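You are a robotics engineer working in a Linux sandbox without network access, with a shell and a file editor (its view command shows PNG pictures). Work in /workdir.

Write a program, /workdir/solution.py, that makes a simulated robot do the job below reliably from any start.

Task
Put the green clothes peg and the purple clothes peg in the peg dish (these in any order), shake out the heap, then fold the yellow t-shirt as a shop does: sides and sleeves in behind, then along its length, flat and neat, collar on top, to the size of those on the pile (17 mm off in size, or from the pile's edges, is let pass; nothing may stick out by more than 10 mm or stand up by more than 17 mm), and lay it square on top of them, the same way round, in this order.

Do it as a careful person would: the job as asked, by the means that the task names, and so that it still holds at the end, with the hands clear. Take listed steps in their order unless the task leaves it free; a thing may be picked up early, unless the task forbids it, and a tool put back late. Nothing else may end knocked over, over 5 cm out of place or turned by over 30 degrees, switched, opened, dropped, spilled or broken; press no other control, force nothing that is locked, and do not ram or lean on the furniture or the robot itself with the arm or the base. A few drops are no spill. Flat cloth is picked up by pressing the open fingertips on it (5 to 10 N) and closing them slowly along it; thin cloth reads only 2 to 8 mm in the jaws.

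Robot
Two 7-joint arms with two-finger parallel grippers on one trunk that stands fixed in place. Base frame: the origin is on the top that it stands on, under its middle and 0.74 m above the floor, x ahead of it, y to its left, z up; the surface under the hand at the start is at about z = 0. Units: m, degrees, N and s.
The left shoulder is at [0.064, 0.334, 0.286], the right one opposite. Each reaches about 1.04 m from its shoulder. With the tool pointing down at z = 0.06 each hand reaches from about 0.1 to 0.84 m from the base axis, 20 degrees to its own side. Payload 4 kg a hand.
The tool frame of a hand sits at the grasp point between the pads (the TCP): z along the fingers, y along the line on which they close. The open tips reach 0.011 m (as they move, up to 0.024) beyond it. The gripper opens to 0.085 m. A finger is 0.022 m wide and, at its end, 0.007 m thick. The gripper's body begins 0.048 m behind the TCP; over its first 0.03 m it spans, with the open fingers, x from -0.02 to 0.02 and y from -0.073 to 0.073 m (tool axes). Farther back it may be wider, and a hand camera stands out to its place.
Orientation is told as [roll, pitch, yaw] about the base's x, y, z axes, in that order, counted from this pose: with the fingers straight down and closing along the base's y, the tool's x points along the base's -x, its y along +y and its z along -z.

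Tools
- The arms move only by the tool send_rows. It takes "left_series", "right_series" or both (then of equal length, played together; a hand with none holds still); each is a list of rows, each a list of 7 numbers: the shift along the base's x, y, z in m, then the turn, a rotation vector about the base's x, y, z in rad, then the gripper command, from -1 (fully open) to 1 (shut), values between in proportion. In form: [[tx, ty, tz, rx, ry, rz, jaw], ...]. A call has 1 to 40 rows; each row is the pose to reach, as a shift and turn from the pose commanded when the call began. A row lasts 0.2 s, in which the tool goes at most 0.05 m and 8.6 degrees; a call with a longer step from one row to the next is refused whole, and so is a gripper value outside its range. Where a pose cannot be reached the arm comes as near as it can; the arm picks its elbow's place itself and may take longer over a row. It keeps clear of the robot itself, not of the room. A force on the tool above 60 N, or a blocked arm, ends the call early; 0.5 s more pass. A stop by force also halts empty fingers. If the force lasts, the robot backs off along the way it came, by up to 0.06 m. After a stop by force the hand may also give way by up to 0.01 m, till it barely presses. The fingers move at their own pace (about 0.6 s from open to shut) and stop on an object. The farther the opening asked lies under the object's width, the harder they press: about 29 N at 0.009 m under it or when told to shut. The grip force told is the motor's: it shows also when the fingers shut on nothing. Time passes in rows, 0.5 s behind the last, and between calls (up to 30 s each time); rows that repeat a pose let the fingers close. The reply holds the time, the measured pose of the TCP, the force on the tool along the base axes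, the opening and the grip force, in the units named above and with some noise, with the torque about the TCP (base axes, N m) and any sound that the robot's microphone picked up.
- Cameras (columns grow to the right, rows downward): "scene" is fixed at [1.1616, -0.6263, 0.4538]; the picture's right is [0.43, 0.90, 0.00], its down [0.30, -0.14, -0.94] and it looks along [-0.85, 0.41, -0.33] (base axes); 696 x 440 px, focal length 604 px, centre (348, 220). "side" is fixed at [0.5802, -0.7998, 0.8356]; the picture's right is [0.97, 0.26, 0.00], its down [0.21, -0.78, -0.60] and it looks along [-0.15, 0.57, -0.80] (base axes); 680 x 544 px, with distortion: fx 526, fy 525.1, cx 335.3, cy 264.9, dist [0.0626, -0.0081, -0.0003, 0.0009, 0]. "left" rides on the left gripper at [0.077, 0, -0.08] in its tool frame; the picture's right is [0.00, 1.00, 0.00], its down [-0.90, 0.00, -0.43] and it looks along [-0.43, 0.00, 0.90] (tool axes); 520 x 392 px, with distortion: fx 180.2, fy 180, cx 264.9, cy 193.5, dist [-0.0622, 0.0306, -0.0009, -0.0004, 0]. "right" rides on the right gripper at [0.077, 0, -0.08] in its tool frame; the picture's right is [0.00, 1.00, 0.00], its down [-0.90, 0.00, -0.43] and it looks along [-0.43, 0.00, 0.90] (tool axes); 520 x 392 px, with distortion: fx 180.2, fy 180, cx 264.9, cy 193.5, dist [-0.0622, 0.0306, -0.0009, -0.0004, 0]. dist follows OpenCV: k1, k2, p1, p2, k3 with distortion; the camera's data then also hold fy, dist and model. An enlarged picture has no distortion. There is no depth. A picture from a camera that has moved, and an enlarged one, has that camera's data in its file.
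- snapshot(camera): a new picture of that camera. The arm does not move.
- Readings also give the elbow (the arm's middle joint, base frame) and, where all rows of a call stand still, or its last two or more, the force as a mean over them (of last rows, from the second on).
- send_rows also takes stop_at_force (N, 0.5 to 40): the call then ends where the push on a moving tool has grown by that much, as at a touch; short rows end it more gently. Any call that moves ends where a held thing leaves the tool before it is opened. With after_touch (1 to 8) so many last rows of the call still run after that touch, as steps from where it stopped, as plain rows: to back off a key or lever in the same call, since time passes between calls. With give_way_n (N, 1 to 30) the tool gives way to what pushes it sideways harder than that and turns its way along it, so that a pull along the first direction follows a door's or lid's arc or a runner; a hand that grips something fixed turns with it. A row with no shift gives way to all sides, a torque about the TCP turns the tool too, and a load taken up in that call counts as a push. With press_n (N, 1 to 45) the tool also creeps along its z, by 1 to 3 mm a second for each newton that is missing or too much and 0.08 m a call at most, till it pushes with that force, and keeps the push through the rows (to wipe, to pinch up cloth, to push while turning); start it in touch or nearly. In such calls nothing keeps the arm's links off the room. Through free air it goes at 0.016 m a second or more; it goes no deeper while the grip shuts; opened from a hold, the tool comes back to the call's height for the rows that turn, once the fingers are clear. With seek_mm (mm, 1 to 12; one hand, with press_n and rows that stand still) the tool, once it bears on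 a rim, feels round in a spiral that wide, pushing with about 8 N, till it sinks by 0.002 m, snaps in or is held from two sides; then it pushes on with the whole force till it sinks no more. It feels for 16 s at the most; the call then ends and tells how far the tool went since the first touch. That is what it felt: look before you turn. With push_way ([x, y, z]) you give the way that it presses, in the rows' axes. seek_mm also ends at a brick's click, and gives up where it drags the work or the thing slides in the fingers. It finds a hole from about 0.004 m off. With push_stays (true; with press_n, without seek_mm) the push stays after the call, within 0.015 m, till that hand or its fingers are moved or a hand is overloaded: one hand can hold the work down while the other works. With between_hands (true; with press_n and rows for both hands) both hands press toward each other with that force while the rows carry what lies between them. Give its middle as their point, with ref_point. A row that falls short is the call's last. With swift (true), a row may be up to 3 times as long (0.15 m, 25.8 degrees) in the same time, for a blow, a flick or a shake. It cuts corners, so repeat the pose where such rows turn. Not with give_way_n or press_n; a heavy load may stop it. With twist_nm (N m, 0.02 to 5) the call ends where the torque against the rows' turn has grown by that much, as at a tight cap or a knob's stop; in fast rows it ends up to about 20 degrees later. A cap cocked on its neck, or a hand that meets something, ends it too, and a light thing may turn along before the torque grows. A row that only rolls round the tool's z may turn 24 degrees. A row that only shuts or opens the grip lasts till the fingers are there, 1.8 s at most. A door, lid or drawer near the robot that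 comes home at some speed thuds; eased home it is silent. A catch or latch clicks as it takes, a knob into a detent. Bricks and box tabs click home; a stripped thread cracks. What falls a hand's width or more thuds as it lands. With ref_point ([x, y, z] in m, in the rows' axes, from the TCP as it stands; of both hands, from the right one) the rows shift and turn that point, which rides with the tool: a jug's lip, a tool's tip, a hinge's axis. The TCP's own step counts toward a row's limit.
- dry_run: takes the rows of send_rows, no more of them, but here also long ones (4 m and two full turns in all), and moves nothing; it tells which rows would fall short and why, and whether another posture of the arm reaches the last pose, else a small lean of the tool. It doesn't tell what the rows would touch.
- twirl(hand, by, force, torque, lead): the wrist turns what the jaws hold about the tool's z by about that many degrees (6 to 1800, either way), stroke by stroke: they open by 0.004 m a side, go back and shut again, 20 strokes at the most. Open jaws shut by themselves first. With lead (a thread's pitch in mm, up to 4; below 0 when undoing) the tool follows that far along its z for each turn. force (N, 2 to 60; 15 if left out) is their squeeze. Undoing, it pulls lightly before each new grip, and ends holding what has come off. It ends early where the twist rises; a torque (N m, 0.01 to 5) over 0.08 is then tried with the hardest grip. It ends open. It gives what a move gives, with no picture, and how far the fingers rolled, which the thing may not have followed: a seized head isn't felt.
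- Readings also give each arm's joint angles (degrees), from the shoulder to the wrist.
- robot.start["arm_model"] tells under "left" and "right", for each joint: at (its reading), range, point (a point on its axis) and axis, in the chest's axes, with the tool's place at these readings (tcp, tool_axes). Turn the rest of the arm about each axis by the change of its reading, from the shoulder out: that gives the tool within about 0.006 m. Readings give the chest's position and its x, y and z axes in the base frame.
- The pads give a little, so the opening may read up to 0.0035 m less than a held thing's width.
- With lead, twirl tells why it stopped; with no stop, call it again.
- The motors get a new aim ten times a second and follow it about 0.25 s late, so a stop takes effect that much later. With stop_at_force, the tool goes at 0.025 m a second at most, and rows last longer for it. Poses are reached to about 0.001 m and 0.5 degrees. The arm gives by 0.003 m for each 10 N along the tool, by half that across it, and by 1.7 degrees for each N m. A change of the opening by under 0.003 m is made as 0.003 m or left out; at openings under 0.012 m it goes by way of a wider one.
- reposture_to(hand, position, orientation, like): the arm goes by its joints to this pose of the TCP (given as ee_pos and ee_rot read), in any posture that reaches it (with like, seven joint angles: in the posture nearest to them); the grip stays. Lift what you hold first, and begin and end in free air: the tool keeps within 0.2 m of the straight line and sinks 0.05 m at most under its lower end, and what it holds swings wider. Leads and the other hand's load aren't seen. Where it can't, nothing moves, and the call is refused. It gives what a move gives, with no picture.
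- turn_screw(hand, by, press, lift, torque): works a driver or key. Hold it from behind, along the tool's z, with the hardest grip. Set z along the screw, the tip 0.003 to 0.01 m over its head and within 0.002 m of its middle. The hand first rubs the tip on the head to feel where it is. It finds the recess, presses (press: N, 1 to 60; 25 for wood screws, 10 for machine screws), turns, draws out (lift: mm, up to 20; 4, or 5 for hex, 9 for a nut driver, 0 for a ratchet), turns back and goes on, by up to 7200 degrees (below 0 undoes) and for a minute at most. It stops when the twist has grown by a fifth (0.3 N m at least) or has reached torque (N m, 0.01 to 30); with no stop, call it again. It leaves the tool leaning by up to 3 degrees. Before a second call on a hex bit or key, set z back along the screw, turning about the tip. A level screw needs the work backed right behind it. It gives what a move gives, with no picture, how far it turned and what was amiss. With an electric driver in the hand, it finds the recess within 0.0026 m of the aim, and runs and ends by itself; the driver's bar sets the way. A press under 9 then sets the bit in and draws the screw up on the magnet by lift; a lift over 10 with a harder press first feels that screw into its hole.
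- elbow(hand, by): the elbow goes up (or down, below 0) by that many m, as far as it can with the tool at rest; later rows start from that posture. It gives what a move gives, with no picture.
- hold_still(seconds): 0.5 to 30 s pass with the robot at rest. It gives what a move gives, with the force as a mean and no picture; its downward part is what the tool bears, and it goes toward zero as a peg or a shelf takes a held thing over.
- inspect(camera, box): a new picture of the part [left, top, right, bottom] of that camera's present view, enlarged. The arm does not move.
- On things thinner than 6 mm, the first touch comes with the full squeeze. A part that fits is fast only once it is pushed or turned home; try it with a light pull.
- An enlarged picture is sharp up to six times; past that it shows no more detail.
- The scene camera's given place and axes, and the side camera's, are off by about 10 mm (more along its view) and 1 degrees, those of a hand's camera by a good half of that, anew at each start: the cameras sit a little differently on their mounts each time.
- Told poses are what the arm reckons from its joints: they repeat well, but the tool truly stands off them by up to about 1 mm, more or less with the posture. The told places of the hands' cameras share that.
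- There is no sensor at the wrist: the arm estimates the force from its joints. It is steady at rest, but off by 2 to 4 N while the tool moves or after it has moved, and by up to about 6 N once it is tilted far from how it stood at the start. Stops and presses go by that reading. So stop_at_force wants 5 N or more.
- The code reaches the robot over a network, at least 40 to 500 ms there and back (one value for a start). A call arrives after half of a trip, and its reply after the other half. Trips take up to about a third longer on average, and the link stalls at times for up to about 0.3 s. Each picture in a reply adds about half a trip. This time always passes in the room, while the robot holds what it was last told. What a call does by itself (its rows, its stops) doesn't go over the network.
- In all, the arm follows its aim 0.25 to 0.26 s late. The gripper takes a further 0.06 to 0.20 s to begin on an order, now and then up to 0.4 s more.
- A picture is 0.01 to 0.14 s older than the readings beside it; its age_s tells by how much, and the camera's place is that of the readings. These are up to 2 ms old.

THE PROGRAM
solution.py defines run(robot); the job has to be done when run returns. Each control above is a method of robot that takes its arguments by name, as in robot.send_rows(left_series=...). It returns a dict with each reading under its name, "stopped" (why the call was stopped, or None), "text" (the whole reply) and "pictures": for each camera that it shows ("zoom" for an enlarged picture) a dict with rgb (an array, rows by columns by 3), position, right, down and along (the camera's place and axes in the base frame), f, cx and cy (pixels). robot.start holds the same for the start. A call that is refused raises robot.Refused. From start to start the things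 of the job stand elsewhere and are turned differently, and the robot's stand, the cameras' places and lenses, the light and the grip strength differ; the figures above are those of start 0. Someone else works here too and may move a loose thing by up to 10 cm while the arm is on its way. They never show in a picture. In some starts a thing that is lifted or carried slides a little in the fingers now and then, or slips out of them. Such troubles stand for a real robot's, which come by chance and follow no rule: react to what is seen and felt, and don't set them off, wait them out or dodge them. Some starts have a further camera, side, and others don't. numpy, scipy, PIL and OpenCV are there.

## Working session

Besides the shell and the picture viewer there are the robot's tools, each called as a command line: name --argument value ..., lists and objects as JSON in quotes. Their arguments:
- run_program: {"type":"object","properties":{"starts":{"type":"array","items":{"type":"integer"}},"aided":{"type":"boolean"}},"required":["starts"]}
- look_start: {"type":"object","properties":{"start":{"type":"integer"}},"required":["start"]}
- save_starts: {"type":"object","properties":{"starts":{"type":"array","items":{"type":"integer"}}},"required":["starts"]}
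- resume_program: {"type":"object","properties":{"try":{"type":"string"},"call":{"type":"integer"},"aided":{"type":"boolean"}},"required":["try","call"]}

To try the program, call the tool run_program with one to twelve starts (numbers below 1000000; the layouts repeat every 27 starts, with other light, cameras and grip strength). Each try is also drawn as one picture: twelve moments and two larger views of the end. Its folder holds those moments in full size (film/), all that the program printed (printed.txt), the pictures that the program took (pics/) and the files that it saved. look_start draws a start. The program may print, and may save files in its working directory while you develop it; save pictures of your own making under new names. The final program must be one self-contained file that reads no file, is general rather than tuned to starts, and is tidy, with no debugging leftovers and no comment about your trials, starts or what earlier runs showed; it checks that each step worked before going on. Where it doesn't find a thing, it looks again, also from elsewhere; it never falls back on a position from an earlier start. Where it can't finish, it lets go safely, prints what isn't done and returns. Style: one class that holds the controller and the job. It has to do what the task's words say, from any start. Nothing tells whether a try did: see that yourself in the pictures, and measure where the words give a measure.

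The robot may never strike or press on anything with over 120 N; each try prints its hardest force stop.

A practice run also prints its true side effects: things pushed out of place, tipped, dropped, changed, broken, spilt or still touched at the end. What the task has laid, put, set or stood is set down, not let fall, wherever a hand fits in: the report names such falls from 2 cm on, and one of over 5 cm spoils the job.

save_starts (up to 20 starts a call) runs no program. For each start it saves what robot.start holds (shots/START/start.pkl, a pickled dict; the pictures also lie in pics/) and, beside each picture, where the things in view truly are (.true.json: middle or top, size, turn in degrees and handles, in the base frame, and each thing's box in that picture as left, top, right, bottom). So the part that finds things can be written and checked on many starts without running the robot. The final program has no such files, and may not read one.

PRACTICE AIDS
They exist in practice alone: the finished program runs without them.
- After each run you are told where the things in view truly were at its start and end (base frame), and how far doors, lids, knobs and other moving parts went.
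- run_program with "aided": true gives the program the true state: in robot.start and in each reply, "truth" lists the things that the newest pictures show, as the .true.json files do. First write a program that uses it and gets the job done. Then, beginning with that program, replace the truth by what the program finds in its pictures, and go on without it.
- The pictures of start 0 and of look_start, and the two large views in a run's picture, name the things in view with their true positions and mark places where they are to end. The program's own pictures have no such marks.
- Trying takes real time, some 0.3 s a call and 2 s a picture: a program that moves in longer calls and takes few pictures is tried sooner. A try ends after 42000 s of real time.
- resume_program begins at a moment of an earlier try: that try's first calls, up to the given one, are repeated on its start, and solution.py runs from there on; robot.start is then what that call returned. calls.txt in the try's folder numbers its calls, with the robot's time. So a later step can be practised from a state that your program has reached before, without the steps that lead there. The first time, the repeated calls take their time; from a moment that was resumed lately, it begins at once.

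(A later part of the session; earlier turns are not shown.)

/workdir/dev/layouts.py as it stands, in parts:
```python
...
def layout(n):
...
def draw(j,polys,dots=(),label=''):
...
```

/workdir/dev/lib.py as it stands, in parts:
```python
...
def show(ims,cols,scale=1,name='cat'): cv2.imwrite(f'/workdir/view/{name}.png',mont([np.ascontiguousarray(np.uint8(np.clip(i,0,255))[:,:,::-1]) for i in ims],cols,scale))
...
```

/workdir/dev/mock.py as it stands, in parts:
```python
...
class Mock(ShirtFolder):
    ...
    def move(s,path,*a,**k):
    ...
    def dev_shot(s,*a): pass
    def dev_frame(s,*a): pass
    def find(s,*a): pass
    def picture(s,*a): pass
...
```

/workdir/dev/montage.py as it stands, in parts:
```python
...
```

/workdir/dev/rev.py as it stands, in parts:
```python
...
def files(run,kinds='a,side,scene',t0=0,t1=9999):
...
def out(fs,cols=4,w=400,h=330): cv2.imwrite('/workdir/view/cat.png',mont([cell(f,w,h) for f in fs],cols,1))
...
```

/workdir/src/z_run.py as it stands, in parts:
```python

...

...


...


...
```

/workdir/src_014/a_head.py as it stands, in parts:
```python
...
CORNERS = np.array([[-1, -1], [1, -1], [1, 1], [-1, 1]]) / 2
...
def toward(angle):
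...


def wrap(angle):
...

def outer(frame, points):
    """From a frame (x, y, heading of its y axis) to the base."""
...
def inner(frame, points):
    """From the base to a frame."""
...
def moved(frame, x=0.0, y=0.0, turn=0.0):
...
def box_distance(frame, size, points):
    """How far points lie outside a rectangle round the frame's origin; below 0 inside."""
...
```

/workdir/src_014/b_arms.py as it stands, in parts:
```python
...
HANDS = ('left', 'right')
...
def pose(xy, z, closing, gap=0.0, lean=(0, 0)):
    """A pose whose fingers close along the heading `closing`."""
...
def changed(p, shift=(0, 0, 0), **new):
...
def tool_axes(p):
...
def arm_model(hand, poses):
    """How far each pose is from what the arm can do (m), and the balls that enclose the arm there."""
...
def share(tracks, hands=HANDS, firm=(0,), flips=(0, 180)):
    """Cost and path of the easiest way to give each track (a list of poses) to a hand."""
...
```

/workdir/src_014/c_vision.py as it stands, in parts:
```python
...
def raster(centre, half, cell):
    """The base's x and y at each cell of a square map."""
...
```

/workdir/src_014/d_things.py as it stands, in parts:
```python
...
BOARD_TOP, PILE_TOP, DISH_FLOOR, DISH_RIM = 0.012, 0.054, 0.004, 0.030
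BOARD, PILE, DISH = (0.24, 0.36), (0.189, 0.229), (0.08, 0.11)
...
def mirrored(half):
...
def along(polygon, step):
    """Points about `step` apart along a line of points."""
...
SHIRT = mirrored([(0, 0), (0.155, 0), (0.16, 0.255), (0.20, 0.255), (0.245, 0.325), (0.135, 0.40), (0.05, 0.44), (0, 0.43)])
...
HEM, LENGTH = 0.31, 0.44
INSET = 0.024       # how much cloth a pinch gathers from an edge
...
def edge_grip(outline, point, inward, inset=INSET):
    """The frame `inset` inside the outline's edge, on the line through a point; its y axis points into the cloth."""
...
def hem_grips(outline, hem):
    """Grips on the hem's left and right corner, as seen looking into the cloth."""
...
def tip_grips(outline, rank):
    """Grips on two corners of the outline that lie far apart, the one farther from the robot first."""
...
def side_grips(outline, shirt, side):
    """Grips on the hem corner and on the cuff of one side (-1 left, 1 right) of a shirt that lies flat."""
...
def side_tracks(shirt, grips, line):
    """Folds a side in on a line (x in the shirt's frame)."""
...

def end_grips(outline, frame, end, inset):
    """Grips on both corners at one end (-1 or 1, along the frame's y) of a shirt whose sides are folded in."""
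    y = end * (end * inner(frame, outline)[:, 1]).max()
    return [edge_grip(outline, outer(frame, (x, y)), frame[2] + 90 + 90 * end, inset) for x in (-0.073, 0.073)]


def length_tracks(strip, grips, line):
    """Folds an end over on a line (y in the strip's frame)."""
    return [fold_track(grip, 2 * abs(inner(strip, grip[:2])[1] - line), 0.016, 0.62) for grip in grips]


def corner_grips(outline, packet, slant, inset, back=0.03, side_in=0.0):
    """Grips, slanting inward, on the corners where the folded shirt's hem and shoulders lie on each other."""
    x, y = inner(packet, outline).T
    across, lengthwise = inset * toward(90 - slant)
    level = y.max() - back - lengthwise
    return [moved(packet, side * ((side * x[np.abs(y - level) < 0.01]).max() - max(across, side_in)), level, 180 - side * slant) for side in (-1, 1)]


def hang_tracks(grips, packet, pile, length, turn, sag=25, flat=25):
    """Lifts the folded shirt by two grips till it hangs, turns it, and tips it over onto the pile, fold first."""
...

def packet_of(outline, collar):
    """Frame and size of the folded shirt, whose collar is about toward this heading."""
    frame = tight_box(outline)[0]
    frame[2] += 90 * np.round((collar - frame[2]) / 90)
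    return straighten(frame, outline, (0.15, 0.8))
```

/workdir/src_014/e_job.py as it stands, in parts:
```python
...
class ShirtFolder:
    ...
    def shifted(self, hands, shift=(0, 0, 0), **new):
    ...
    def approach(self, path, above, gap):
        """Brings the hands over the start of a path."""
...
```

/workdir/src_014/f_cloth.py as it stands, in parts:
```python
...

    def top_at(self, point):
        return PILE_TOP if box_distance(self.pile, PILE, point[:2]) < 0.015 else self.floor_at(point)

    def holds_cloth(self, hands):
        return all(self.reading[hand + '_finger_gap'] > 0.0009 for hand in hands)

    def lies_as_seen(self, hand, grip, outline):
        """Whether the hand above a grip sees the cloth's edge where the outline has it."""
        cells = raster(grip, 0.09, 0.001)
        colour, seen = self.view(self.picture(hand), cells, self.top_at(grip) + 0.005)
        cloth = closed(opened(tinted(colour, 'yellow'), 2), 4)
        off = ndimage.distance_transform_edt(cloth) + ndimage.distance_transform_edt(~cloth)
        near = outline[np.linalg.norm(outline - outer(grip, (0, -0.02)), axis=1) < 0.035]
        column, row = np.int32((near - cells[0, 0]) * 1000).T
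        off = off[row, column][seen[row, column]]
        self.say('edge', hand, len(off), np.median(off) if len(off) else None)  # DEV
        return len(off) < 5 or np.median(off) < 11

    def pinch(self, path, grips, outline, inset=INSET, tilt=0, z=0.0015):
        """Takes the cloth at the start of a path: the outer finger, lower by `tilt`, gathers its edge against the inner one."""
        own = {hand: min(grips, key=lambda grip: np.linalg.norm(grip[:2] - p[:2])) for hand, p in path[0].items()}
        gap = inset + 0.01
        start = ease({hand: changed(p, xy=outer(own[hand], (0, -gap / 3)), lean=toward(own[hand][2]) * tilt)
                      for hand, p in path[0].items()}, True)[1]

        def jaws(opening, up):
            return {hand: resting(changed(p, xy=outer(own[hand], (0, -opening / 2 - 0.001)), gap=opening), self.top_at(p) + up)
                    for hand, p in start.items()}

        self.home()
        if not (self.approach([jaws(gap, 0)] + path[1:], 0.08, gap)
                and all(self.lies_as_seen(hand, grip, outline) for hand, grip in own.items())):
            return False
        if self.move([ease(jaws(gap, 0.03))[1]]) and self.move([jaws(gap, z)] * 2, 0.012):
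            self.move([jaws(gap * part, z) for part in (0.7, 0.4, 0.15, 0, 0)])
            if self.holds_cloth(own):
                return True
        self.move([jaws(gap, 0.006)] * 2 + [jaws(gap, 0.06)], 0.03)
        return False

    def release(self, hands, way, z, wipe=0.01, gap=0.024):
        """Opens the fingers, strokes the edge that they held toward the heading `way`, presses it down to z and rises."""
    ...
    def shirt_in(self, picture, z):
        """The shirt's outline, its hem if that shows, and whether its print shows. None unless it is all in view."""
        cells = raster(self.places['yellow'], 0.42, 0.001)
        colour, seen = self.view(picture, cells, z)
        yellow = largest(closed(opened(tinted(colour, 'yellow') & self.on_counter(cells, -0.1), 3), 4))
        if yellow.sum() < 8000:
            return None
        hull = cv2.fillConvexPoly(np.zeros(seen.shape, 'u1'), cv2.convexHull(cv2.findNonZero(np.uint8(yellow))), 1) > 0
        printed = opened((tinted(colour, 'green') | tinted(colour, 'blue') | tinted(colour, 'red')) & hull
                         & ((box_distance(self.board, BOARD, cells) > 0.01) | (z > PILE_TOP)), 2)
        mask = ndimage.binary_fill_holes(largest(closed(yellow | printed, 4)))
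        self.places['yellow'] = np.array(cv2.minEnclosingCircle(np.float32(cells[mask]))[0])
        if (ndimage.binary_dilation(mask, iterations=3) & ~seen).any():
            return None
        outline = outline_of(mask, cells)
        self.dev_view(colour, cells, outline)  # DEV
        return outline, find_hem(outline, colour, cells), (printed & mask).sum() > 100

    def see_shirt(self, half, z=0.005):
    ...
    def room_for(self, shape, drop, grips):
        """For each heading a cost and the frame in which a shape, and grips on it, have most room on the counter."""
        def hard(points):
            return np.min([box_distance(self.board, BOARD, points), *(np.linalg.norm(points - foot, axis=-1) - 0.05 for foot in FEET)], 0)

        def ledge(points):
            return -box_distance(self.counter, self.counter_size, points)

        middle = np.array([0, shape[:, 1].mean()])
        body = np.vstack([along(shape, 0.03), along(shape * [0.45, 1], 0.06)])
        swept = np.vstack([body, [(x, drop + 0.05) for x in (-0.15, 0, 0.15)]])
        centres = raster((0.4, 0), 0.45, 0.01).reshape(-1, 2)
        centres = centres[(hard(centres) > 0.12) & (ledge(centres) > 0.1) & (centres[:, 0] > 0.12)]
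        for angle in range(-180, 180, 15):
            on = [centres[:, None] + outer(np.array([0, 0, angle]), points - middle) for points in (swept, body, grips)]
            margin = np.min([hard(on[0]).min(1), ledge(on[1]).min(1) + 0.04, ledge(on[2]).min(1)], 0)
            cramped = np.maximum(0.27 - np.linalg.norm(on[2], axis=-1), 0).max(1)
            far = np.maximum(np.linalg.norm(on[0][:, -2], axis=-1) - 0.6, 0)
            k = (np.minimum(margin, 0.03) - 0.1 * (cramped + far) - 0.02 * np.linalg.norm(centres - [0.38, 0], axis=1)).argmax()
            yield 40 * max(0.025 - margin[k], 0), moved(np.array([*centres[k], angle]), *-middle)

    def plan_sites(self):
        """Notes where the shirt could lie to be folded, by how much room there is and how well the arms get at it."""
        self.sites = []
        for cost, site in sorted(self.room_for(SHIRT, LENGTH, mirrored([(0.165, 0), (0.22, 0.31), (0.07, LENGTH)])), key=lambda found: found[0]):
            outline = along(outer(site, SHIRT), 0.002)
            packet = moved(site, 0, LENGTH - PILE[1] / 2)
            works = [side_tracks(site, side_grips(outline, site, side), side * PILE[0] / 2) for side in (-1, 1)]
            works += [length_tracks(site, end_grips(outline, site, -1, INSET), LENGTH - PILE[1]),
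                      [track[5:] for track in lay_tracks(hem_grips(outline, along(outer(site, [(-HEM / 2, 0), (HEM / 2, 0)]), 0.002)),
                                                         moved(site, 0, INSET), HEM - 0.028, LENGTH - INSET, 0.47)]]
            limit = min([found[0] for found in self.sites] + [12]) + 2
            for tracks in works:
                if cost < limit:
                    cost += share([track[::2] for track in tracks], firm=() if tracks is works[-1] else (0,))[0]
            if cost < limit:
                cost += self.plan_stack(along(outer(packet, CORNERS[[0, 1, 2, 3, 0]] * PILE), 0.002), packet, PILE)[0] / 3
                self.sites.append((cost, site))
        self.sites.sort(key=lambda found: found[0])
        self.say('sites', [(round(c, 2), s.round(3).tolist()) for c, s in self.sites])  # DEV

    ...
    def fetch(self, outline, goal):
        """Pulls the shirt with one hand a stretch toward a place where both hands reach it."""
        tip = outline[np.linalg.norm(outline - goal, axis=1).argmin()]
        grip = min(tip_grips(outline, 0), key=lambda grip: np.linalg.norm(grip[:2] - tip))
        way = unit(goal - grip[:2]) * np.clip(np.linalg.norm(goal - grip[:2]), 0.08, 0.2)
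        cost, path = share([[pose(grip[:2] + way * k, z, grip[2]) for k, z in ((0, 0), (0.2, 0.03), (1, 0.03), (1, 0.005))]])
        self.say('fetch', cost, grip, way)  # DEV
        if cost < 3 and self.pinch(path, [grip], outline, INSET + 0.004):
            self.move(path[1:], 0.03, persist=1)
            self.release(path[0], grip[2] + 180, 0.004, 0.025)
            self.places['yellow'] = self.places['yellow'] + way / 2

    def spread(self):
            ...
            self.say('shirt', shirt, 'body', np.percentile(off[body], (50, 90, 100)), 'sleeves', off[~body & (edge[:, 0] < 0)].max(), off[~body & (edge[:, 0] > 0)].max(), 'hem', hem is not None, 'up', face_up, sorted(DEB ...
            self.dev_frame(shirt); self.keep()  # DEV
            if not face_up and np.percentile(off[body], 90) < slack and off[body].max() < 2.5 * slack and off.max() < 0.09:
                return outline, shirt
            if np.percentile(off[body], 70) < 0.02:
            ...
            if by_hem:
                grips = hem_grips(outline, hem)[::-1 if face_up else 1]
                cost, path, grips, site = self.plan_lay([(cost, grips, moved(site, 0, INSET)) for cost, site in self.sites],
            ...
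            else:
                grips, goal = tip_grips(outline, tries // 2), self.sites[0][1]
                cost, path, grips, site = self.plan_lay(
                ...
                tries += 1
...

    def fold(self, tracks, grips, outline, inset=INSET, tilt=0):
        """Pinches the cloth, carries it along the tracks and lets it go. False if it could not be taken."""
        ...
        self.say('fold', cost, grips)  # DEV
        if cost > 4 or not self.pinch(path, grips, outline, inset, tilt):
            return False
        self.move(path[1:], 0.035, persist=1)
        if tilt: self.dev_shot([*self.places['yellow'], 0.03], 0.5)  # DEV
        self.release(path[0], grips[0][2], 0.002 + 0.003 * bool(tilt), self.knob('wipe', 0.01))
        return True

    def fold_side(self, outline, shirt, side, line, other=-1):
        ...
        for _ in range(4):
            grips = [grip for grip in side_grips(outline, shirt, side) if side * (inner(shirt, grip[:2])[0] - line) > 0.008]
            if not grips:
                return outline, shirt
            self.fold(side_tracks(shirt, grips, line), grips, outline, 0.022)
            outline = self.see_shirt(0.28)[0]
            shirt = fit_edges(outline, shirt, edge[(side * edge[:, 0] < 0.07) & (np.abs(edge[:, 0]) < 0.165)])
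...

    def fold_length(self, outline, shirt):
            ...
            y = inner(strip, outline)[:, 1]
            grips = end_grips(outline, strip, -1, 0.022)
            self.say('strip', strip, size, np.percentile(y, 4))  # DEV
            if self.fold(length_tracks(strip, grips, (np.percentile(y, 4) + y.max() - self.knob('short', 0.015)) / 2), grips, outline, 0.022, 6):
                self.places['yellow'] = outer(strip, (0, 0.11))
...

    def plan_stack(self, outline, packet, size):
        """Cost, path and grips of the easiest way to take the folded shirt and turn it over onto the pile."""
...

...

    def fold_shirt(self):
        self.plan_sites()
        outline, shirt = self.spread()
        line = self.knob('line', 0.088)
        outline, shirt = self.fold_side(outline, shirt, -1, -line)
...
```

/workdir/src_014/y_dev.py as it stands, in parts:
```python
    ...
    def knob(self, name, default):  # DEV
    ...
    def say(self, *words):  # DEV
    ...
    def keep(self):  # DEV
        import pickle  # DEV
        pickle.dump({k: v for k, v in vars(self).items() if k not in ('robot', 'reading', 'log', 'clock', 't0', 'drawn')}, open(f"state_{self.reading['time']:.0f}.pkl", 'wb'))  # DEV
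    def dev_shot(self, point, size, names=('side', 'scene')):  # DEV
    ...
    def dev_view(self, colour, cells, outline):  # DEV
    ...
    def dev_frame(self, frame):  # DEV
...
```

```bash
cd /workdir && cat > dev/pinches.py <<'E'
"""statistics of all pinches in the logs"""
import sys,re,glob,ast,numpy as np
rows=[]
for f in sorted(sum([glob.glob(f'/workdir/runs/{b}_*/log.txt') for b in sys.argv[1:]],[])):
    prev=None; kind='?'
    for l in open(f):
        if re.search(r'\] (lay|fetch|strip|packet|shirt|side) ',l):
            k=re.search(r'\] (\w+)',l)[1]
            kind={'lay':kind if kind in('hem','cuff') else 'cuff','strip':'len','packet':'stack','side':'side','fetch':'fetch','shirt':'hem' if 'hem True' in l else 'cuff'}[k]
        if re.search(r'\] fold ',l) and kind!='len': kind='side'
        m=re.findall(r'([lr]) (\[[^\]]*\]) F(\[[^\]]*\]) g([\d.]+)',l) if ' pinch ' in l else []
        cur={h:(np.array(ast.literal_eval(p)),np.array(ast.literal_eval(F)),float(g)) for h,p,F,g in m}
        if cur and prev and all(c[0][6]==0 for c in cur.values()) and all(h in prev and prev[h][0][6]>0 for h in cur):
            for h,(p,F,g) in cur.items():
                d=p[:2]-prev[h][0][:2]; a=np.array([np.cos(np.radians(p[5]+90)),np.sin(np.radians(p[5]+90))]); a*=np.sign(a@d)
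                rows.append((kind,f.split('/')[-2],h,p[3:5]@a,abs(p[3:5]@[a[1],-a[0]]),prev[h][0][6]*1e3,p[2]*1e3,prev[h][1][2],F[2],g*1e3))
        if cur: prev=cur
for k in('cuff','hem','side','len','stack'):
    R=[r for r in rows if r[0]==k]
    if not R: continue
    g=np.array([r[-1] for r in R]); print(k,len(R),'empty',(g<1).sum(),'gaps',np.percentile(g,(10,25,50,75,90)).round(1))
    for r in sorted(R,key=lambda r:r[-1]):
        if k=='len' or r[-1]<1.6: print('   %s %s in %3.0f side %3.0f open %2.0f z %2.0f F %4.1f %4.1f gap %.1f'%r[1:])
E
python3 dev/pinches.py 012 013 014
```

```text
cuff 34 empty 1 gaps [1.9 2.  2.3 2.4 2.8]
   012_start49 l in   0 side   0 open 38 z  2 F 18.8 16.2 gap 0.7
hem 64 empty 0 gaps [1.6 2.  2.4 2.9 4.7]
   012_start16 r in -12 side  18 open 34 z  6 F  6.4  3.4 gap 1.3
   013_start123 r in   0 side   0 open 34 z  2 F  2.8  1.1 gap 1.5
   014_start179 r in   0 side   0 open 34 z  2 F  3.6  2.5 gap 1.5
   014_start42 l in   0 side   0 open 34 z  2 F  4.3  3.4 gap 1.5
   014_start42 r in   0 side   0 open 34 z  2 F  4.9  2.0 gap 1.5
   014_start70 r in   0 side   0 open 34 z  2 F  4.7  2.5 gap 1.5
side 96 empty 13 gaps [0.  2.  2.3 2.7 4. ]
   012_start16 l in   0 side  18 open 48 z  5 F  6.6  5.0 gap 0.0
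   012_start16 l in   0 side  18 open 48 z  5 F  7.6  4.7 gap 0.0
   012_start16 l in   0 side  18 open 48 z  5 F  9.5  6.5 gap 0.0
   012_start94 r in   0 side  18 open 34 z  5 F  4.2  3.2 gap 0.0
   012_start94 r in   0 side  18 open 34 z  5 F  3.4  0.4 gap 0.0
   012_start94 r in   0 side  18 open 34 z  5 F  4.3  1.8 gap 0.0
   013_start166 l in   0 side   0 open 32 z 14 F -0.7 -0.8 gap 0.0
   013_start166 l in   0 side   0 open 32 z 14 F -1.0 -0.2 gap 0.0
   014_start121 l in   0 side   0 open 32 z  2 F  2.3  1.2 gap 0.0
   014_start121 r in   0 side   0 open 32 z  2 F 13.5 13.4 gap 0.0
   014_start135 r in   0 side   0 open 32 z  2 F 17.1 20.9 gap 0.0
   014_start70 l in   0 side   0 open 32 z  2 F  4.2  2.1 gap 0.0
   012_start65 r in   0 side  24 open 48 z  6 F  4.6  2.6 gap 0.8
   014_start121 r in   0 side   0 open 32 z  2 F 15.0  0.8 gap 1.5
   014_start42 r in   0 side   6 open 32 z  3 F  5.1  1.6 gap 1.5
   014_start70 r in   0 side   0 open 32 z  2 F  4.6  2.1 gap 1.5
len 30 empty 5 gaps [0.  1.8 2.  2.9 4. ]
   014_start121 r in -12 side  12 open 32 z  5 F  2.9  2.1 gap 0.0
   014_start121 r in -12 side  12 open 32 z  5 F  1.7 -0.1 gap 0.0
   014_start121 r in -12 side  12 open 32 z  5 F  2.8  1.2 gap 0.0
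   014_start70 l in   6 side   6 open 32 z  3 F  2.1  2.3 gap 0.0
   014_start70 l in   6 side   6 open 32 z  3 F  1.8  3.0 gap 0.0
   014_start179 r in   0 side  12 open 32 z  4 F  4.5  2.0 gap 1.5
   013_start157 r in  -0 side  24 open 32 z  6 F  2.3  0.4 gap 1.7
   013_start98 r in   0 side  12 open 32 z  4 F  3.5  1.8 gap 1.7
   013_start54 l in   6 side   6 open 32 z  3 F -0.2 -2.4 gap 1.9
   013_start54 r in  -0 side   6 open 32 z  3 F  3.2  2.1 gap 1.9
   014_start42 l in   6 side   0 open 32 z  2 F  1.7  4.3 gap 1.9
   013_start157 l in   6 side   0 open 32 z  2 F  1.3  1.8 gap 2.0
   013_start98 l in   6 side   0 open 32 z  2 F  0.4  1.0 gap 2.0
   014_start103 r in  -0 side  18 open 32 z  5 F  2.9  1.8 gap 2.0
   014_start121 l in   6 side   0 open 32 z  2 F  1.6  3.1 gap 2.0
   014_start121 l in   6 side   0 open 32 z  2 F  1.7  2.9 gap 2.0
   014_start135 l in   6 side  24 open 32 z  6 F  0.7  0.2 gap 2.0
   014_start70 l in   6 side   6 open 32 z  3 F  2.1  2.3 gap 2.0
   013_start34 r in   6 side  30 open 32 z  7 F  1.2  3.7 gap 2.4
   014_start70 r in   6 side   6 open 32 z  3 F -0.4 -1.0 gap 2.4
   014_start179 l in   6 side   0 open 32 z  2 F  0.4 -0.1 gap 2.8
   014_start70 r in   6 side   6 open 32 z  3 F  1.5 -0.6 gap 2.8
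   014_start103 l in   6 side   0 open 32 z  2 F  0.2  2.5 gap 2.9
   013_start123 l in   3 side   6 open 44 z  3 F  3.3  3.9 gap 3.2
   014_start135 r in   6 side   0 open 32 z  2 F  1.6  3.7 gap 3.9
   013_start34 l in   6 side  18 open 32 z  5 F  2.4  3.0 gap 4.0
   014_start121 l in   6 side   0 open 32 z  2 F  1.2  1.9 gap 4.0
   013_start123 r in   3 side   6 open 44 z  3 F  2.0  4.1 gap 4.1
   014_start42 r in   6 side  12 open 32 z  4 F  0.7  2.7 gap 4.1
   014_start70 r in   6 side   6 open 32 z  3 F -0.3  1.1 gap 4.8
stack 23 empty 0 gaps [2.  2.8 4.1 5.4 6.8]
   013_start54 r in   6 side  12 open 44 z  4 F  2.3  5.6 gap 1.1
```

```bash
cd /workdir && grep -H "SHORT" runs/01[0-4]_*/log.txt | sed 's/  */ /g' | sed -E 's/^runs\/([0-9a-z_]*)\/log.txt:\[[0-9]*s (t=[0-9.]*)\] ([a-z_]*) .*SHORT (.{0,75}).*/\1 \2 \3 \4/' | grep -v "release" | head -60; cat dev/layouts.py
```

```text
011_start7 t=86.2 lower_peg stopped in row 1 (right hand): the force on the tool changed by as much as 
012_start113 t=403.2 stack [[0.3775, 0.5894, 0.085]] ['left_joint angles: [-175.4, -68.8, -88.5, 109.8
012_start113 t=404.1 move [[0.3778, 0.5901, 0.0859]] ['left_joint angles: [-175.5, -68.6, -88.6, 109.
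012_start113 t=428.4 go [[0.617, 0.405, 0.167], [0.5176, 0.2703, 0.1708]] ['left_joint angles: [-17
012_start16 t=333.1 draw_out stopped in row 2 (right hand): the force on the tool changed by as much as 
012_start160 t=273.0 go stopped in row 13 (left hand): the arm was blocked (arm near the other arm)
012_start160 t=288.3 go [[0.3003, 0.4206, 0.3514], [0.3238, 0.309, 0.1056]] ['left_joint angles: [-
012_start160 t=347.1 fold [[0.2317, 0.2452, 0.1254], [0.3369, 0.1487, 0.1253]] ['left_joint angles: [
012_start49 t=209.8 draw_out stopped in row 10 (left hand): the held thing left the tool; the commanded 
012_start49 t=211.9 move [[0.416, 0.221, 0.4945], [0.2719, -0.0148, 0.495]] ['left_joint angles: [6.
012_start49 t=212.7 draw_out [[0.4226, 0.2211, 0.4933], [0.2721, -0.0051, 0.4964]] ['left_joint angles: 
012_start49 t=213.7 draw_out [[0.4294, 0.2224, 0.492], [0.2714, 0.0032, 0.4968]] ['left_joint angles: [6
012_start49 t=214.6 move [[0.4325, 0.2224, 0.4896], [0.2722, 0.0124, 0.4983]] ['left_joint angles: [
012_start49 t=215.3 move [[0.4355, 0.2233, 0.4896], [0.2723, 0.0144, 0.498]] ['left_joint angles: [6
012_start49 t=264.9 pinch [[0.2122, 0.0831, 0.0273], [0.3376, -0.0656, 0.0274]] ['left_joint angles: 
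012_start49 t=266.9 draw_out [[0.2152, 0.0888, 0.0582], [0.3372, -0.0657, 0.0354]] ['left_joint angles: 
012_start49 t=267.9 move [[0.22, 0.0924, 0.097], [0.3341, -0.0579, 0.0757]] ['left_joint angles: [34
012_start49 t=268.8 draw_out [[0.2319, 0.1124, 0.1238], [0.3348, -0.0564, 0.078]] ['left_joint angles: [
012_start49 t=269.8 draw_out [[0.2434, 0.1316, 0.141], [0.3342, -0.0541, 0.0822]] ['left_joint angles: [
012_start49 t=270.6 move [[0.2495, 0.1405, 0.1501], [0.3342, -0.0532, 0.0828]] ['left_joint angles: 
012_start49 t=271.3 move [[0.2517, 0.1451, 0.1547], [0.3345, -0.0514, 0.085]] ['left_joint angles: [
012_start49 t=287.1 go [[0.3624, 0.0892, 0.1792], [0.2175, -0.0641, 0.1884]] ['left_joint angles: 
012_start49 t=316.1 draw_out stopped in row 3 (left hand): the force on the tool changed by as much as w
012_start49 t=399.9 draw_out stopped in row 3 (left hand): the force on the tool changed by as much as w
012_start49 t=439.3 draw_out stopped in row 2 (left hand): the force on the tool changed by as much as w
012_start49 t=477.5 draw_out stopped in row 2 (right hand): the force on the tool changed by as much as 
012_start94 t=259.2 draw_out stopped in row 4 (right hand): the force on the tool changed by as much as 
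013_start166 t=261.6 draw_out stopped in row 6 (right hand): the force on the tool changed by as much as 
013_start166 t=406.0 pinch [[0.2459, 0.3145, 0.0542], [0.0804, 0.0254, 0.0599]] ['left_joint angles: [
013_start166 t=406.8 pinch [[0.2451, 0.3136, 0.0428], [0.0806, 0.0257, 0.0603]] ['left_joint angles: [
013_start166 t=424.4 pinch [[0.2449, 0.3147, 0.0537], [0.0814, 0.0254, 0.0601]] ['left_joint angles: [
013_start166 t=425.2 pinch [[0.2449, 0.3145, 0.0423], [0.081, 0.0249, 0.0578]] ['left_joint angles: [-
013_start166 t=442.9 pinch [[0.2452, 0.3143, 0.0533], [0.0811, 0.0254, 0.0568]] ['left_joint angles: [
013_start166 t=443.8 pinch [[0.2448, 0.3136, 0.0313], [0.0811, 0.0251, 0.0545]] ['left_joint angles: [
013_start166 t=462.3 pinch [[0.2448, 0.3162, 0.0535], [0.0814, 0.0255, 0.0581]] ['left_joint angles: [
013_start166 t=463.1 pinch [[0.2451, 0.3141, 0.0309], [0.0814, 0.0257, 0.0584]] ['left_joint angles: [
013_start54 t=448.7 stack stopped in row 3 (right hand): the held thing left the tool; the commanded 
014_start121 t=285.1 pinch stopped in row 5 (right hand): the held thing left the tool; the commanded 
014_start179 t=225.2 move [[0.6309, 0.3692, 0.0279], [0.1715, 0.3614, 0.0354]] ['left_joint angles: [
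"""approximate counters and true boards of all layouts, for offline planning"""
from lib import *
FAR={1:.675,3:.765,6:.68,7:.57,9:.665,10:.775,11:.675,12:.76,13:.855,17:.785,18:.785,21:.572,22:.785,23:.665,25:.655,26:.567}
TURN={0:(-45,.825,-.255),2:(-45,.915,-.455),15:(-45,.82,-.36),16:(-45,.78,-.27),19:(-45,.775,-.44),20:(-45,.77,-.40),4:(45,.845,-.38),5:(45,.82,-.51),8:(45,.885,-.39),14:(45,.79,-.40),24:(45,.865,-.51)}
def layout(n):
    n%=27; T=things(n); a,far,right=TURN.get(n) or (0,FAR[n],-.406)
    j=object.__new__(ShirtFolder); j.say=lambda *a:None
    j.counter=np.array([*(toward(a)*(far-.55)+toward(a+90)*(right+.4)),a]); j.counter_size=np.array([.8,1.1])
    fr=lambda t:np.array([*t['centre'][:2],t['yaw']+90])
    b=T.get('laundry board'); p=T.get('folded blue t-shirt')
    j.board=fr(b) if b else moved(fr(p),0,-.051) if p else {13:np.array([.70,-.21,90.]),16:np.array([.30,-.46,48.])}[n]
    j.pile=moved(j.board,.002,.051); j.pile_size=np.array(PILE); j.dish=moved(j.board,.057,-.13,90)
    j.heap=np.array(T['yellow t-shirt']['own_corners'])[:,:2]; j.at={h:p.copy() for h,p in REST.items()}; j.places={}
    return j
def draw(j,polys,dots=(),label=''):
    im=np.full((260,300,3),40,'u1'); px=lambda P:np.int32(np.c_[150-np.array(P)[...,1].ravel()*190,215-np.array(P)[...,0].ravel()*190])
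    cv2.fillPoly(im,[px(outer(j.counter,CORNERS*j.counter_size))],(130,130,130)); cv2.fillPoly(im,[px(outer(j.board,CORNERS*BOARD))],(120,70,30)); cv2.fillPoly(im,[px(outer(j.pile,CORNERS*PILE))],(50,120,255))
    for p in px([[0,0],[.06,.33],[.06,-.33]]): cv2.circle(im,p,9,(255,255,255),-1)
    for P,c in polys: cv2.polylines(im,[px(P)],True,c,1,cv2.LINE_AA)
    for P,c in dots:
        for p in px(P): cv2.circle(im,p,2,c,-1)
    cv2.putText(im,label,(3,14),0,.45,(255,255,255),1); return im
```

```bash
cd /workdir && for r in 179 42 70 103 135; do echo == $r; awk '/\] side -1/{n=NR} {a[NR]=$0} /\] side 1/{for(i=n;i<=NR;i++) print a[i]}' runs/014_start$r/log.txt | grep -E ' (fold 1?[0-9] l|release [5-9])' | sed 's/  */ /g; s/J\[[^]]*\]//g' | cut -c1-230; done; python3 - <<'E'
import sys; sys.path.insert(0,'/workdir/dev')
from rev import *
fs=[]
for r,t in (('42',361),('70',383.5),('103',324.2),('135',340.6),('179',335.7),('121',321.7)):
    fs+=files('014_start'+r,'a,side',t-.1,t+.1)
out(fs,4,400,330)
E
```

```text
== 179
[2894s t=328.1] fold 7 l [0.349, 0.282, 0.009, -12.819, 7.789, 238.715, 0.0] F[-1.1, 0.5, 2.2] g0.0019  r [0.18, -0.02, 0.009, -12.819, 7.789, 238.715, 0.0] F[-0.4, -0.6, 0.7] g0.0047 
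[2935s t=329.9] release 5 l [0.368, 0.271, 0.002, 0.0, 0.0, 238.715, 0.024] F[0.0, 0.1, 7.3] g0.0245  r [0.199, -0.031, 0.002, 0.0, 0.0, 238.715, 0.024] F[-0.1, -0.6, 9.2] g0.0239 
== 42
[2806s t=351.8] fold 11 l [0.44, 0.1, 0.009, -13.104, 7.3, 60.878, 0.0] F[-2.5, 0.2, 1.0] g0.0019  r [0.362, -0.205, 0.009, -13.104, 7.3, 240.878, 0.0] F[-0.7, -0.8, 1.2] g0.0015 
[2852s t=353.6] release 5 l [0.459, 0.089, 0.002, 0.0, 0.0, 60.878, 0.024] F[-1.3, 0.9, 8.9] g0.0241  r [0.381, -0.216, 0.002, 0.0, 0.0, 240.878, 0.024] F[-0.7, -1.6, 10.1] g0.0237 
== 70
[2965s t=375.8] fold 11 l [0.453, 0.153, 0.009, -10.381, 10.827, 223.794, 0.0] F[0.0, -0.6, 1.5] g0.0024  r [0.293, -0.101, 0.009, -10.381, 10.827, 223.794, 0.0] F[0.2, 2.5, 0.5] g0.0028 
[3019s t=377.7] release 5 l [0.469, 0.137, 0.002, 0.0, 0.0, 223.794, 0.024] F[0.3, 1.0, 6.6] g0.0244  r [0.308, -0.117, 0.002, 0.0, 0.0, 223.794, 0.024] F[0.8, -0.5, 9.9] g0.0239 
== 103
[2716s t=316.4] fold 12 l [0.525, 0.248, 0.009, -7.379, 13.06, 209.466, 0.0] F[-0.6, -1.6, -0.7] g0.0023  r [0.3, 0.032, 0.009, -7.379, 13.06, 209.466, 0.0] F[0.8, 0.8, 0.1] g0.0023 
[2765s t=318.3] release 5 l [0.536, 0.229, 0.002, 0.0, 0.0, 209.466, 0.024] F[-2.2, -0.1, 6.7] g0.0249  r [0.311, 0.013, 0.002, 0.0, 0.0, 209.466, 0.024] F[-1.5, -1.2, 6.9] g0.0249 
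== 135
[2779s t=333.6] fold 13 l [0.578, 0.087, 0.009, -8.421, 12.413, 214.152, 0.0] F[-0.6, -1.3, -0.1] g0.002  r [0.376, -0.15, 0.009, -8.421, 12.413, 214.152, 0.0] F[-0.5, 0.9, 0.7] g0.0023 
[2820s t=335.3] release 5 l [0.591, 0.069, 0.002, 0.0, 0.0, 214.152, 0.024] F[-1.3, -1.7, 4.0] g0.0246  r [0.388, -0.168, 0.002, 0.0, 0.0, 214.152, 0.024] F[-0.2, 0.2, 9.8] g0.0238 
```

View /workdir/view/cat.png

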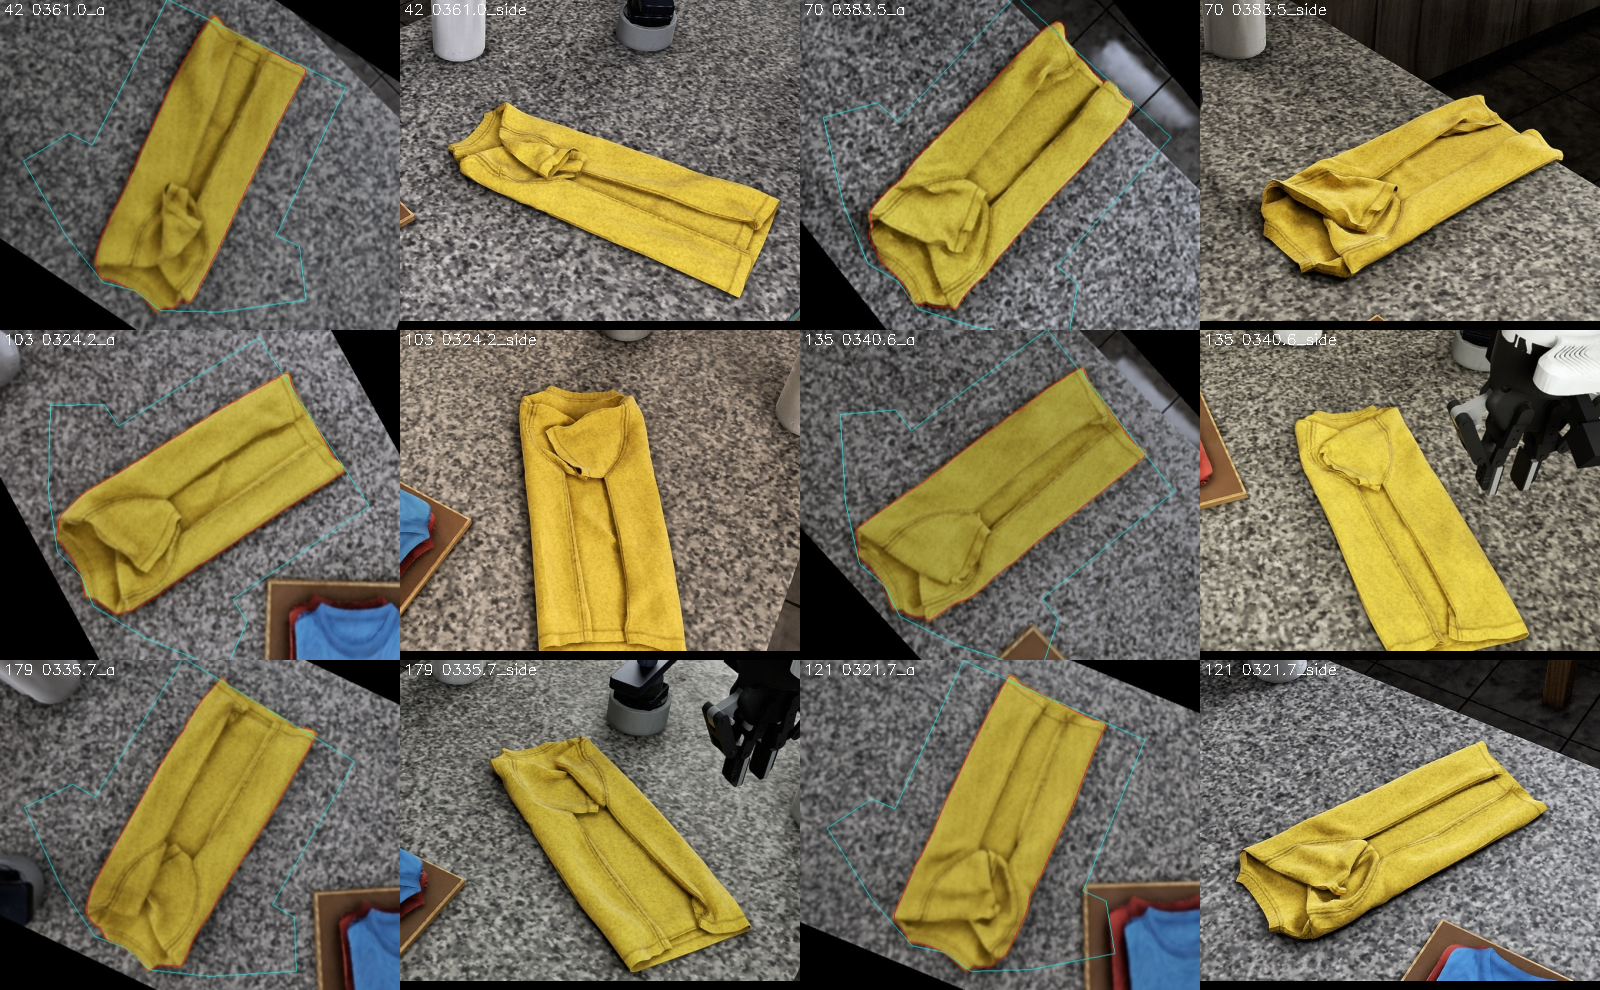

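```bash
cd /workdir && python3 - <<'E'
import re
def sub(f,a,b,n=1):
    s=open(f).read(); assert a in s,(f,a); open(f,'w').write(s.replace(a,b) if n==0 else s.replace(a,b,n))
def cut(f,a,b,new):
    s=open(f).read(); i=s.index(a); j=s.index(b,i); open(f,'w').write(s[:i]+new+s[j:])
D='src/d_things.py'; F='src/f_cloth.py'
cut(D,'def end_grips(','def length_tracks','''def end_grips(outline, frame, apart, inset):
    """Grips, so far apart, on the end away from the collar of a shirt whose sides are folded in."""
    y = inner(frame, outline)[:, 1].min()
    return [edge_grip(outline, outer(frame, (x, y)), frame[2], inset) for x in (-apart / 2, apart / 2)]


''')
cut(D,'def corner_grips(','def packet_of','''def hang_tracks(grips, packet, goal, turn, flat):
    """Lifts the folded shirt by its fold till it hangs, turns it, and lays it down the other way up, collar first.

    The middle between the grips ends at `goal`.
    """
    start = moved(packet, 0, np.mean([inner(packet, grip[:2])[1] for grip in grips]))
    end = np.array([*goal, packet[2] + turn])
    lifted, over = moved(start, 0, 0.13), moved(end, 0, -0.19)
    steps = [(moved(start, 0, -0.01), 0, 0), (moved(start, 0, 0.045), 0.1, 0), (lifted, 0.21, 0)]
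    steps += [(lifted + (over - lifted) * k, 0.285, 0) for k in np.linspace(0.2, 1, 2 + int(abs(turn) / 25))]
    steps += [(moved(end, 0, -y), PILE_TOP + z, lean * flat) for y, z, lean in
              ((0.17, 0.19, 0), (0.127, 0.166, 0.2), (0.07, 0.128, 0.5), (0.026, 0.071, 0.8), (0.005, 0.029, 1), (0, 0.008, 1))]
    return [[pose(outer(frame, inner(start, grip[:2])), z, frame[2], 0, -toward(frame[2]) * lean) for frame, z, lean in steps]
            for grip in grips]


''')
cut(F,'    def top_at(','    def holds_cloth','''    def top_at(self, grip, gap, margin=0.003):
        """The height of what lies under the cloth where fingers so far open come down on a grip."""
        fingers = outer(grip, along(np.array([0, -gap / 2]) + CORNERS[[0, 1, 2, 3, 0]] * (0.022, gap + 0.016), 0.01))
        knuckles = outer(grip, np.array([0, -gap / 2]) + CORNERS * (0.03, gap + 0.06))
        if box_distance(self.pile, PILE, np.vstack([fingers, knuckles])).min() < margin:
            return PILE_TOP
        return BOARD_TOP if box_distance(self.board, BOARD, fingers).min() < margin else 0.0

    def cleared(self, grips, inset=INSET):
        """The grips, moved into the cloth where the board would be in the fingers' way."""
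        return [next((shifted for shifted in (moved(grip, 0, y) for y in np.arange(0, 0.06, 0.002))
                      if not self.top_at(shifted, inset + 0.01, 0.006)), grip) for grip in grips]

''')
sub(F,"self.top_at(grip) + 0.005)","self.top_at(grip, INSET) + 0.005)")
sub(F,"tilt=0, z=0.0015):","tilt=0):")
sub(F,"gap=opening), self.top_at(p) + up)","gap=opening),\n                                  self.top_at(own[hand], gap) + up)")
sub(F,"self.move([jaws(gap, z)] * 2, 0.012)","self.move([jaws(gap, 0)] * 2, 0.012)")
sub(F,"jaws(gap * part, z) for","jaws(gap * part, 0) for")
sub(F,"margin = np.min([hard(on[0]).min(1), ledge(on[1]).min(1) + 0.04, ledge(on[2]).min(1)], 0)",
      "margin = np.min([hard(on[0]).min(1), hard(on[2]).min(1) - 0.02, ledge(on[1]).min(1) + 0.04, ledge(on[2]).min(1)], 0)")
sub(F,"mirrored([(0.165, 0), (0.22, 0.31), (0.07, LENGTH)])","mirrored([(0.165, 0), (0.235, 0.31)])")
sub(F,"end_grips(outline, site, -1, INSET)","end_grips(outline, site, 0.146, INSET)")
sub(F,"self.plan_stack(along(outer(packet, CORNERS[[0, 1, 2, 3, 0]] * PILE), 0.002), packet, PILE)","self.plan_stack(along(outer(packet, CORNERS[[0, 1, 2, 3, 0]] * PILE), 0.002), packet)")
sub(F,"grip = min(tip_grips(outline, 0), key","grip = min(self.cleared(tip_grips(outline, 0)), key")
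sub(F,"grips = hem_grips(outline, hem)[::","grips = self.cleared(hem_grips(outline, hem))[::")
sub(F,"grips, goal = tip_grips(outline, tries // 2),","grips, goal = self.cleared(tip_grips(outline, tries // 2), INSET + 0.004),")
sub(F,"def fold(self, tracks, grips, outline, inset=INSET, tilt=0):","def fold(self, tracks, grips, outline, tilt, z):")
sub(F,"self.pinch(path, grips, outline, inset, tilt):\n            return False\n        self.move(path[1:], 0.035","self.pinch(path, grips, outline, 0.022, tilt):\n            return False\n        self.move(path[1:], 0.035")
sub(F,"0.002 + 0.003 * bool(tilt), self.knob('wipe', 0.01))","z)")
sub(F,"for grip in side_grips(outline, shirt, side) if side","for grip in self.cleared(side_grips(outline, shirt, side)) if side")
sub(F,"grips, outline, 0.022)\n","grips, outline, 0, self.knob('side_z', 0.002) + 0.002 * (side > 0))\n")
sub(F,"grips = end_grips(outline, strip, -1, 0.022)","grips = self.cleared(end_grips(outline, strip, 0.146, 0.022))\n            self.dev_stereo(0.01)  # DEV")
sub(F,"self.knob('short', 0.015)) / 2), grips, outline, 0.022, 6)","0.018) / 2), grips, outline, 3, 0.005)")
sub(F,"        self.dev_view(colour, cells, outline)  # DEV","        self.dev_view(colour, cells, outline); self.last = picture  # DEV")
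cut(F,'    def plan_stack(','    def fold_shirt','''    def plan_stack(self, outline, packet):
        """Cost, path and grips of the easiest way to take the folded shirt by its fold and turn it over onto the pile."""
        deep = self.knob('deep', 0.038)
        grips, best = end_grips(outline, packet, self.knob('apart', 0.124), deep), (np.inf, None)
        goal = outer(self.pile, (0, deep + 0.012 - PILE[1] / 2))
        for turn in wrap(self.pile[2] + 180 - packet[2]) + np.array([0, -360, 360]):
            if abs(turn) < 230:
                best = min(best, share(hang_tracks(grips, packet, goal, turn, self.knob('flat', 20))), key=lambda found: found[0])
        return *best, grips

    def stack(self, outline, shirt):
        for _ in range(3):
            self.dev_stereo(0.02)  # DEV
            self.find('blue', 0.24, PILE_TOP, self.measure_pile)
            packet, size = packet_of(outline, shirt[2])
            cost, path, grips = self.plan_stack(outline, packet)
            self.say('packet', packet, size, cost); self.keep()  # DEV
            if self.pinch(path, grips, outline, self.knob('deep', 0.038), 10):
                self.dev_shot([*packet[:2], 0.03], 0.35)  # DEV
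                self.move(path[1:-5], 0.035, persist=1)
                self.dev_shot(path[-6]['left'][:3] / 2 + path[-6]['right'][:3] / 2 - [0, 0, 0.12], 0.45)  # DEV
                self.move(path[-5:], 0.03, persist=1)
                self.dev_shot([*self.pile[:2], 0.06], 0.35)  # DEV
                self.release(HANDS, self.pile[2] + 180, PILE_TOP + self.knob('top_z', 0), self.knob('wipe2', 0.015))
                self.places['yellow'] = self.pile[:2]
                for spots in [(0.085, y) for y in (-0.085, -0.02, 0.05)], [(0.02, y) for y in (-0.09, -0.04, 0.01, 0.055)], None:  # DEV
                    outline = self.see_shirt(0.18, PILE_TOP + 0.02)[0]  # DEV
                    packet, size = packet_of(outline, self.pile[2])  # DEV
                    self.say('placed', inner(self.pile, packet[:2]), wrap(packet[2] - self.pile[2]), size, inner(self.pile, outline).min(0), inner(self.pile, outline).max(0)); self.keep()  # DEV
                    self.dev_stereo(PILE_TOP + 0.025)  # DEV
                    if spots: self.pat(spots)  # DEV
                return
            outline = self.see_shirt(0.18, 0.012)[0]
        raise RuntimeError('the folded shirt cannot be taken up')

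    def pat(self, spots):  # DEV
        track = [pose(outer(self.pile, (0, y)), PILE_TOP + z, self.pile[2] + 90, gap) for gap, y in spots for z in (0.045, 0.007, 0.045)]  # DEV
        path = share([track], firm=range(len(track)))[1]  # DEV
        self.approach(path, 0.04, spots[0][0])  # DEV
        for k in range(0, len(path), 3): self.move([path[k], path[k + 1], path[k + 1]], 0.025)  # DEV
        self.move([self.shifted(path[0], z=0.14)], 0.025)  # DEV

''')
sub(F,"for k in range(0, len(path), 3): self.move([path[k], path[k + 1], path[k + 1]], 0.025)","for k in range(0, len(path), 3): self.move([path[max(k - 1, 0)], path[k], path[k + 1], path[k + 1]], 0.025)")
sub(F,"self.knob('line', 0.088)","self.knob('line', 0.082)")
open('src/y_dev.py','a').write('''    def dev_stereo(self, z):  # DEV
        import pickle  # DEV
        hand = self.last['hand']; cells = raster(self.places['yellow'], 0.2 if z > 0.015 else 0.28, 0.002); p = self.at[hand]  # DEV
        way = min((-1, 1), key=lambda k: arm_model(hand, changed(p, k * 0.07 * tool_axes(p)[:, 1])[None])[0][0])  # DEV
        self.move([{hand: changed(p, way * 0.07 * tool_axes(p)[:, 1])}])  # DEV
        pickle.dump(([self.last, self.picture(hand, cells, z)], self.fix[hand], self.outline, self.pile, z), open(f"stereo_{self.reading['time']:06.1f}.pkl", 'wb'))  # DEV
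''')
sub('src/y_dev.py',"'t0', 'drawn')","'t0', 'drawn', 'last')")
s=open('src/z_run.py').read()
s=re.sub(r'KNOBS = .*',"KNOBS = dict(apart=[0.124, 0.11, 0.124, 0.11, 0.136, 0.10], deep=[0.038, 0.046, 0.046, 0.038, 0.054, 0.032], flat=[20, 20, 40, 40, 30, 30], wipe2=[0.015, 0.015, 0.015, 0.005, 0.025, 0.01], top_z=[0, 0.004, 0.004, 0.008, 0.006, 0.002], side_z=[0.002, 0.005, 0.005, 0.008, 0.004, 0.008], line=[0.082, 0.082, 0.083, 0.084, 0.084, 0.082])  # DEV",s)
open('src/z_run.py','w').write(s)
sub('dev/mock.py',"    def dev_frame(s,*a): pass","    def dev_frame(s,*a): pass\n    def dev_stereo(s,*a): pass")
E
python3 dev/build.py && cat > dev/sites.py <<'E'
from layouts import *
def leans(path,grips):
    o=[]
    for h,p in path[0].items():
        g=min(grips,key=lambda g:np.linalg.norm(g[:2]-p[:2])); o.append('%d/%d'%(p[3:5]@toward(g[2]),abs(p[3:5]@toward(g[2]+90))))
    return ' '.join(o)
def work(n):
    j=layout(n); j.variant=0; t=time.time(); j.plan_sites(); t=time.time()-t
    out=[]
    for c,site in j.sites[:2]:
        outline=along(outer(site,SHIRT),.002); s=[]
        for side in(-1,1):
            g=side_grips(outline,site,side); s.append(leans(share(side_tracks(site,g,side*.085))[1],g))
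        g=end_grips(outline,site,.146,.022); s.append(leans(share(length_tracks(site,g,.21))[1],g))
        pk=moved(site,0,.325); z,p,g=j.plan_stack(along(outer(pk,CORNERS[[0,1,2,3,0]]*PILE),.002),pk); s.append(leans(p,g)+' Z%.1f'%z)
        G=outer(site,mirrored([(0.155,0),(.235,.31)]))
        out.append('c%.1f A%d board %.0f ledge %.0f [%s]'%(c,site[2],box_distance(j.board,BOARD,G).min()*1e3,-box_distance(j.counter,j.counter_size,G).max()*1e3,' | '.join(s)))
    print(n,'%.0fs'%t,' ;; '.join(out),flush=True)
    return draw(j,[(outer(s,SHIRT),c) for (_,s),c in zip(j.sites[1::-1] if len(j.sites)>1 else j.sites,((160,60,160),(255,255,0)))],[(j.heap,(255,0,0))],str(n))
if __name__=='__main__':
    from multiprocessing import Pool
    ns=[int(a) for a in sys.argv[1:]] or range(27)
    show(Pool(2).map(work,ns,1),min(7,len(ns)),0.9 if len(ns)>6 else 1.3)
E
cd dev && time python3 sites.py | sort -n; grep -n "def show" -A4 lib.py
```

```text
1324 lines
Still running in the background as job /tmp/bash_jobs.1000/d28f800c2585 (pid 6598).
```

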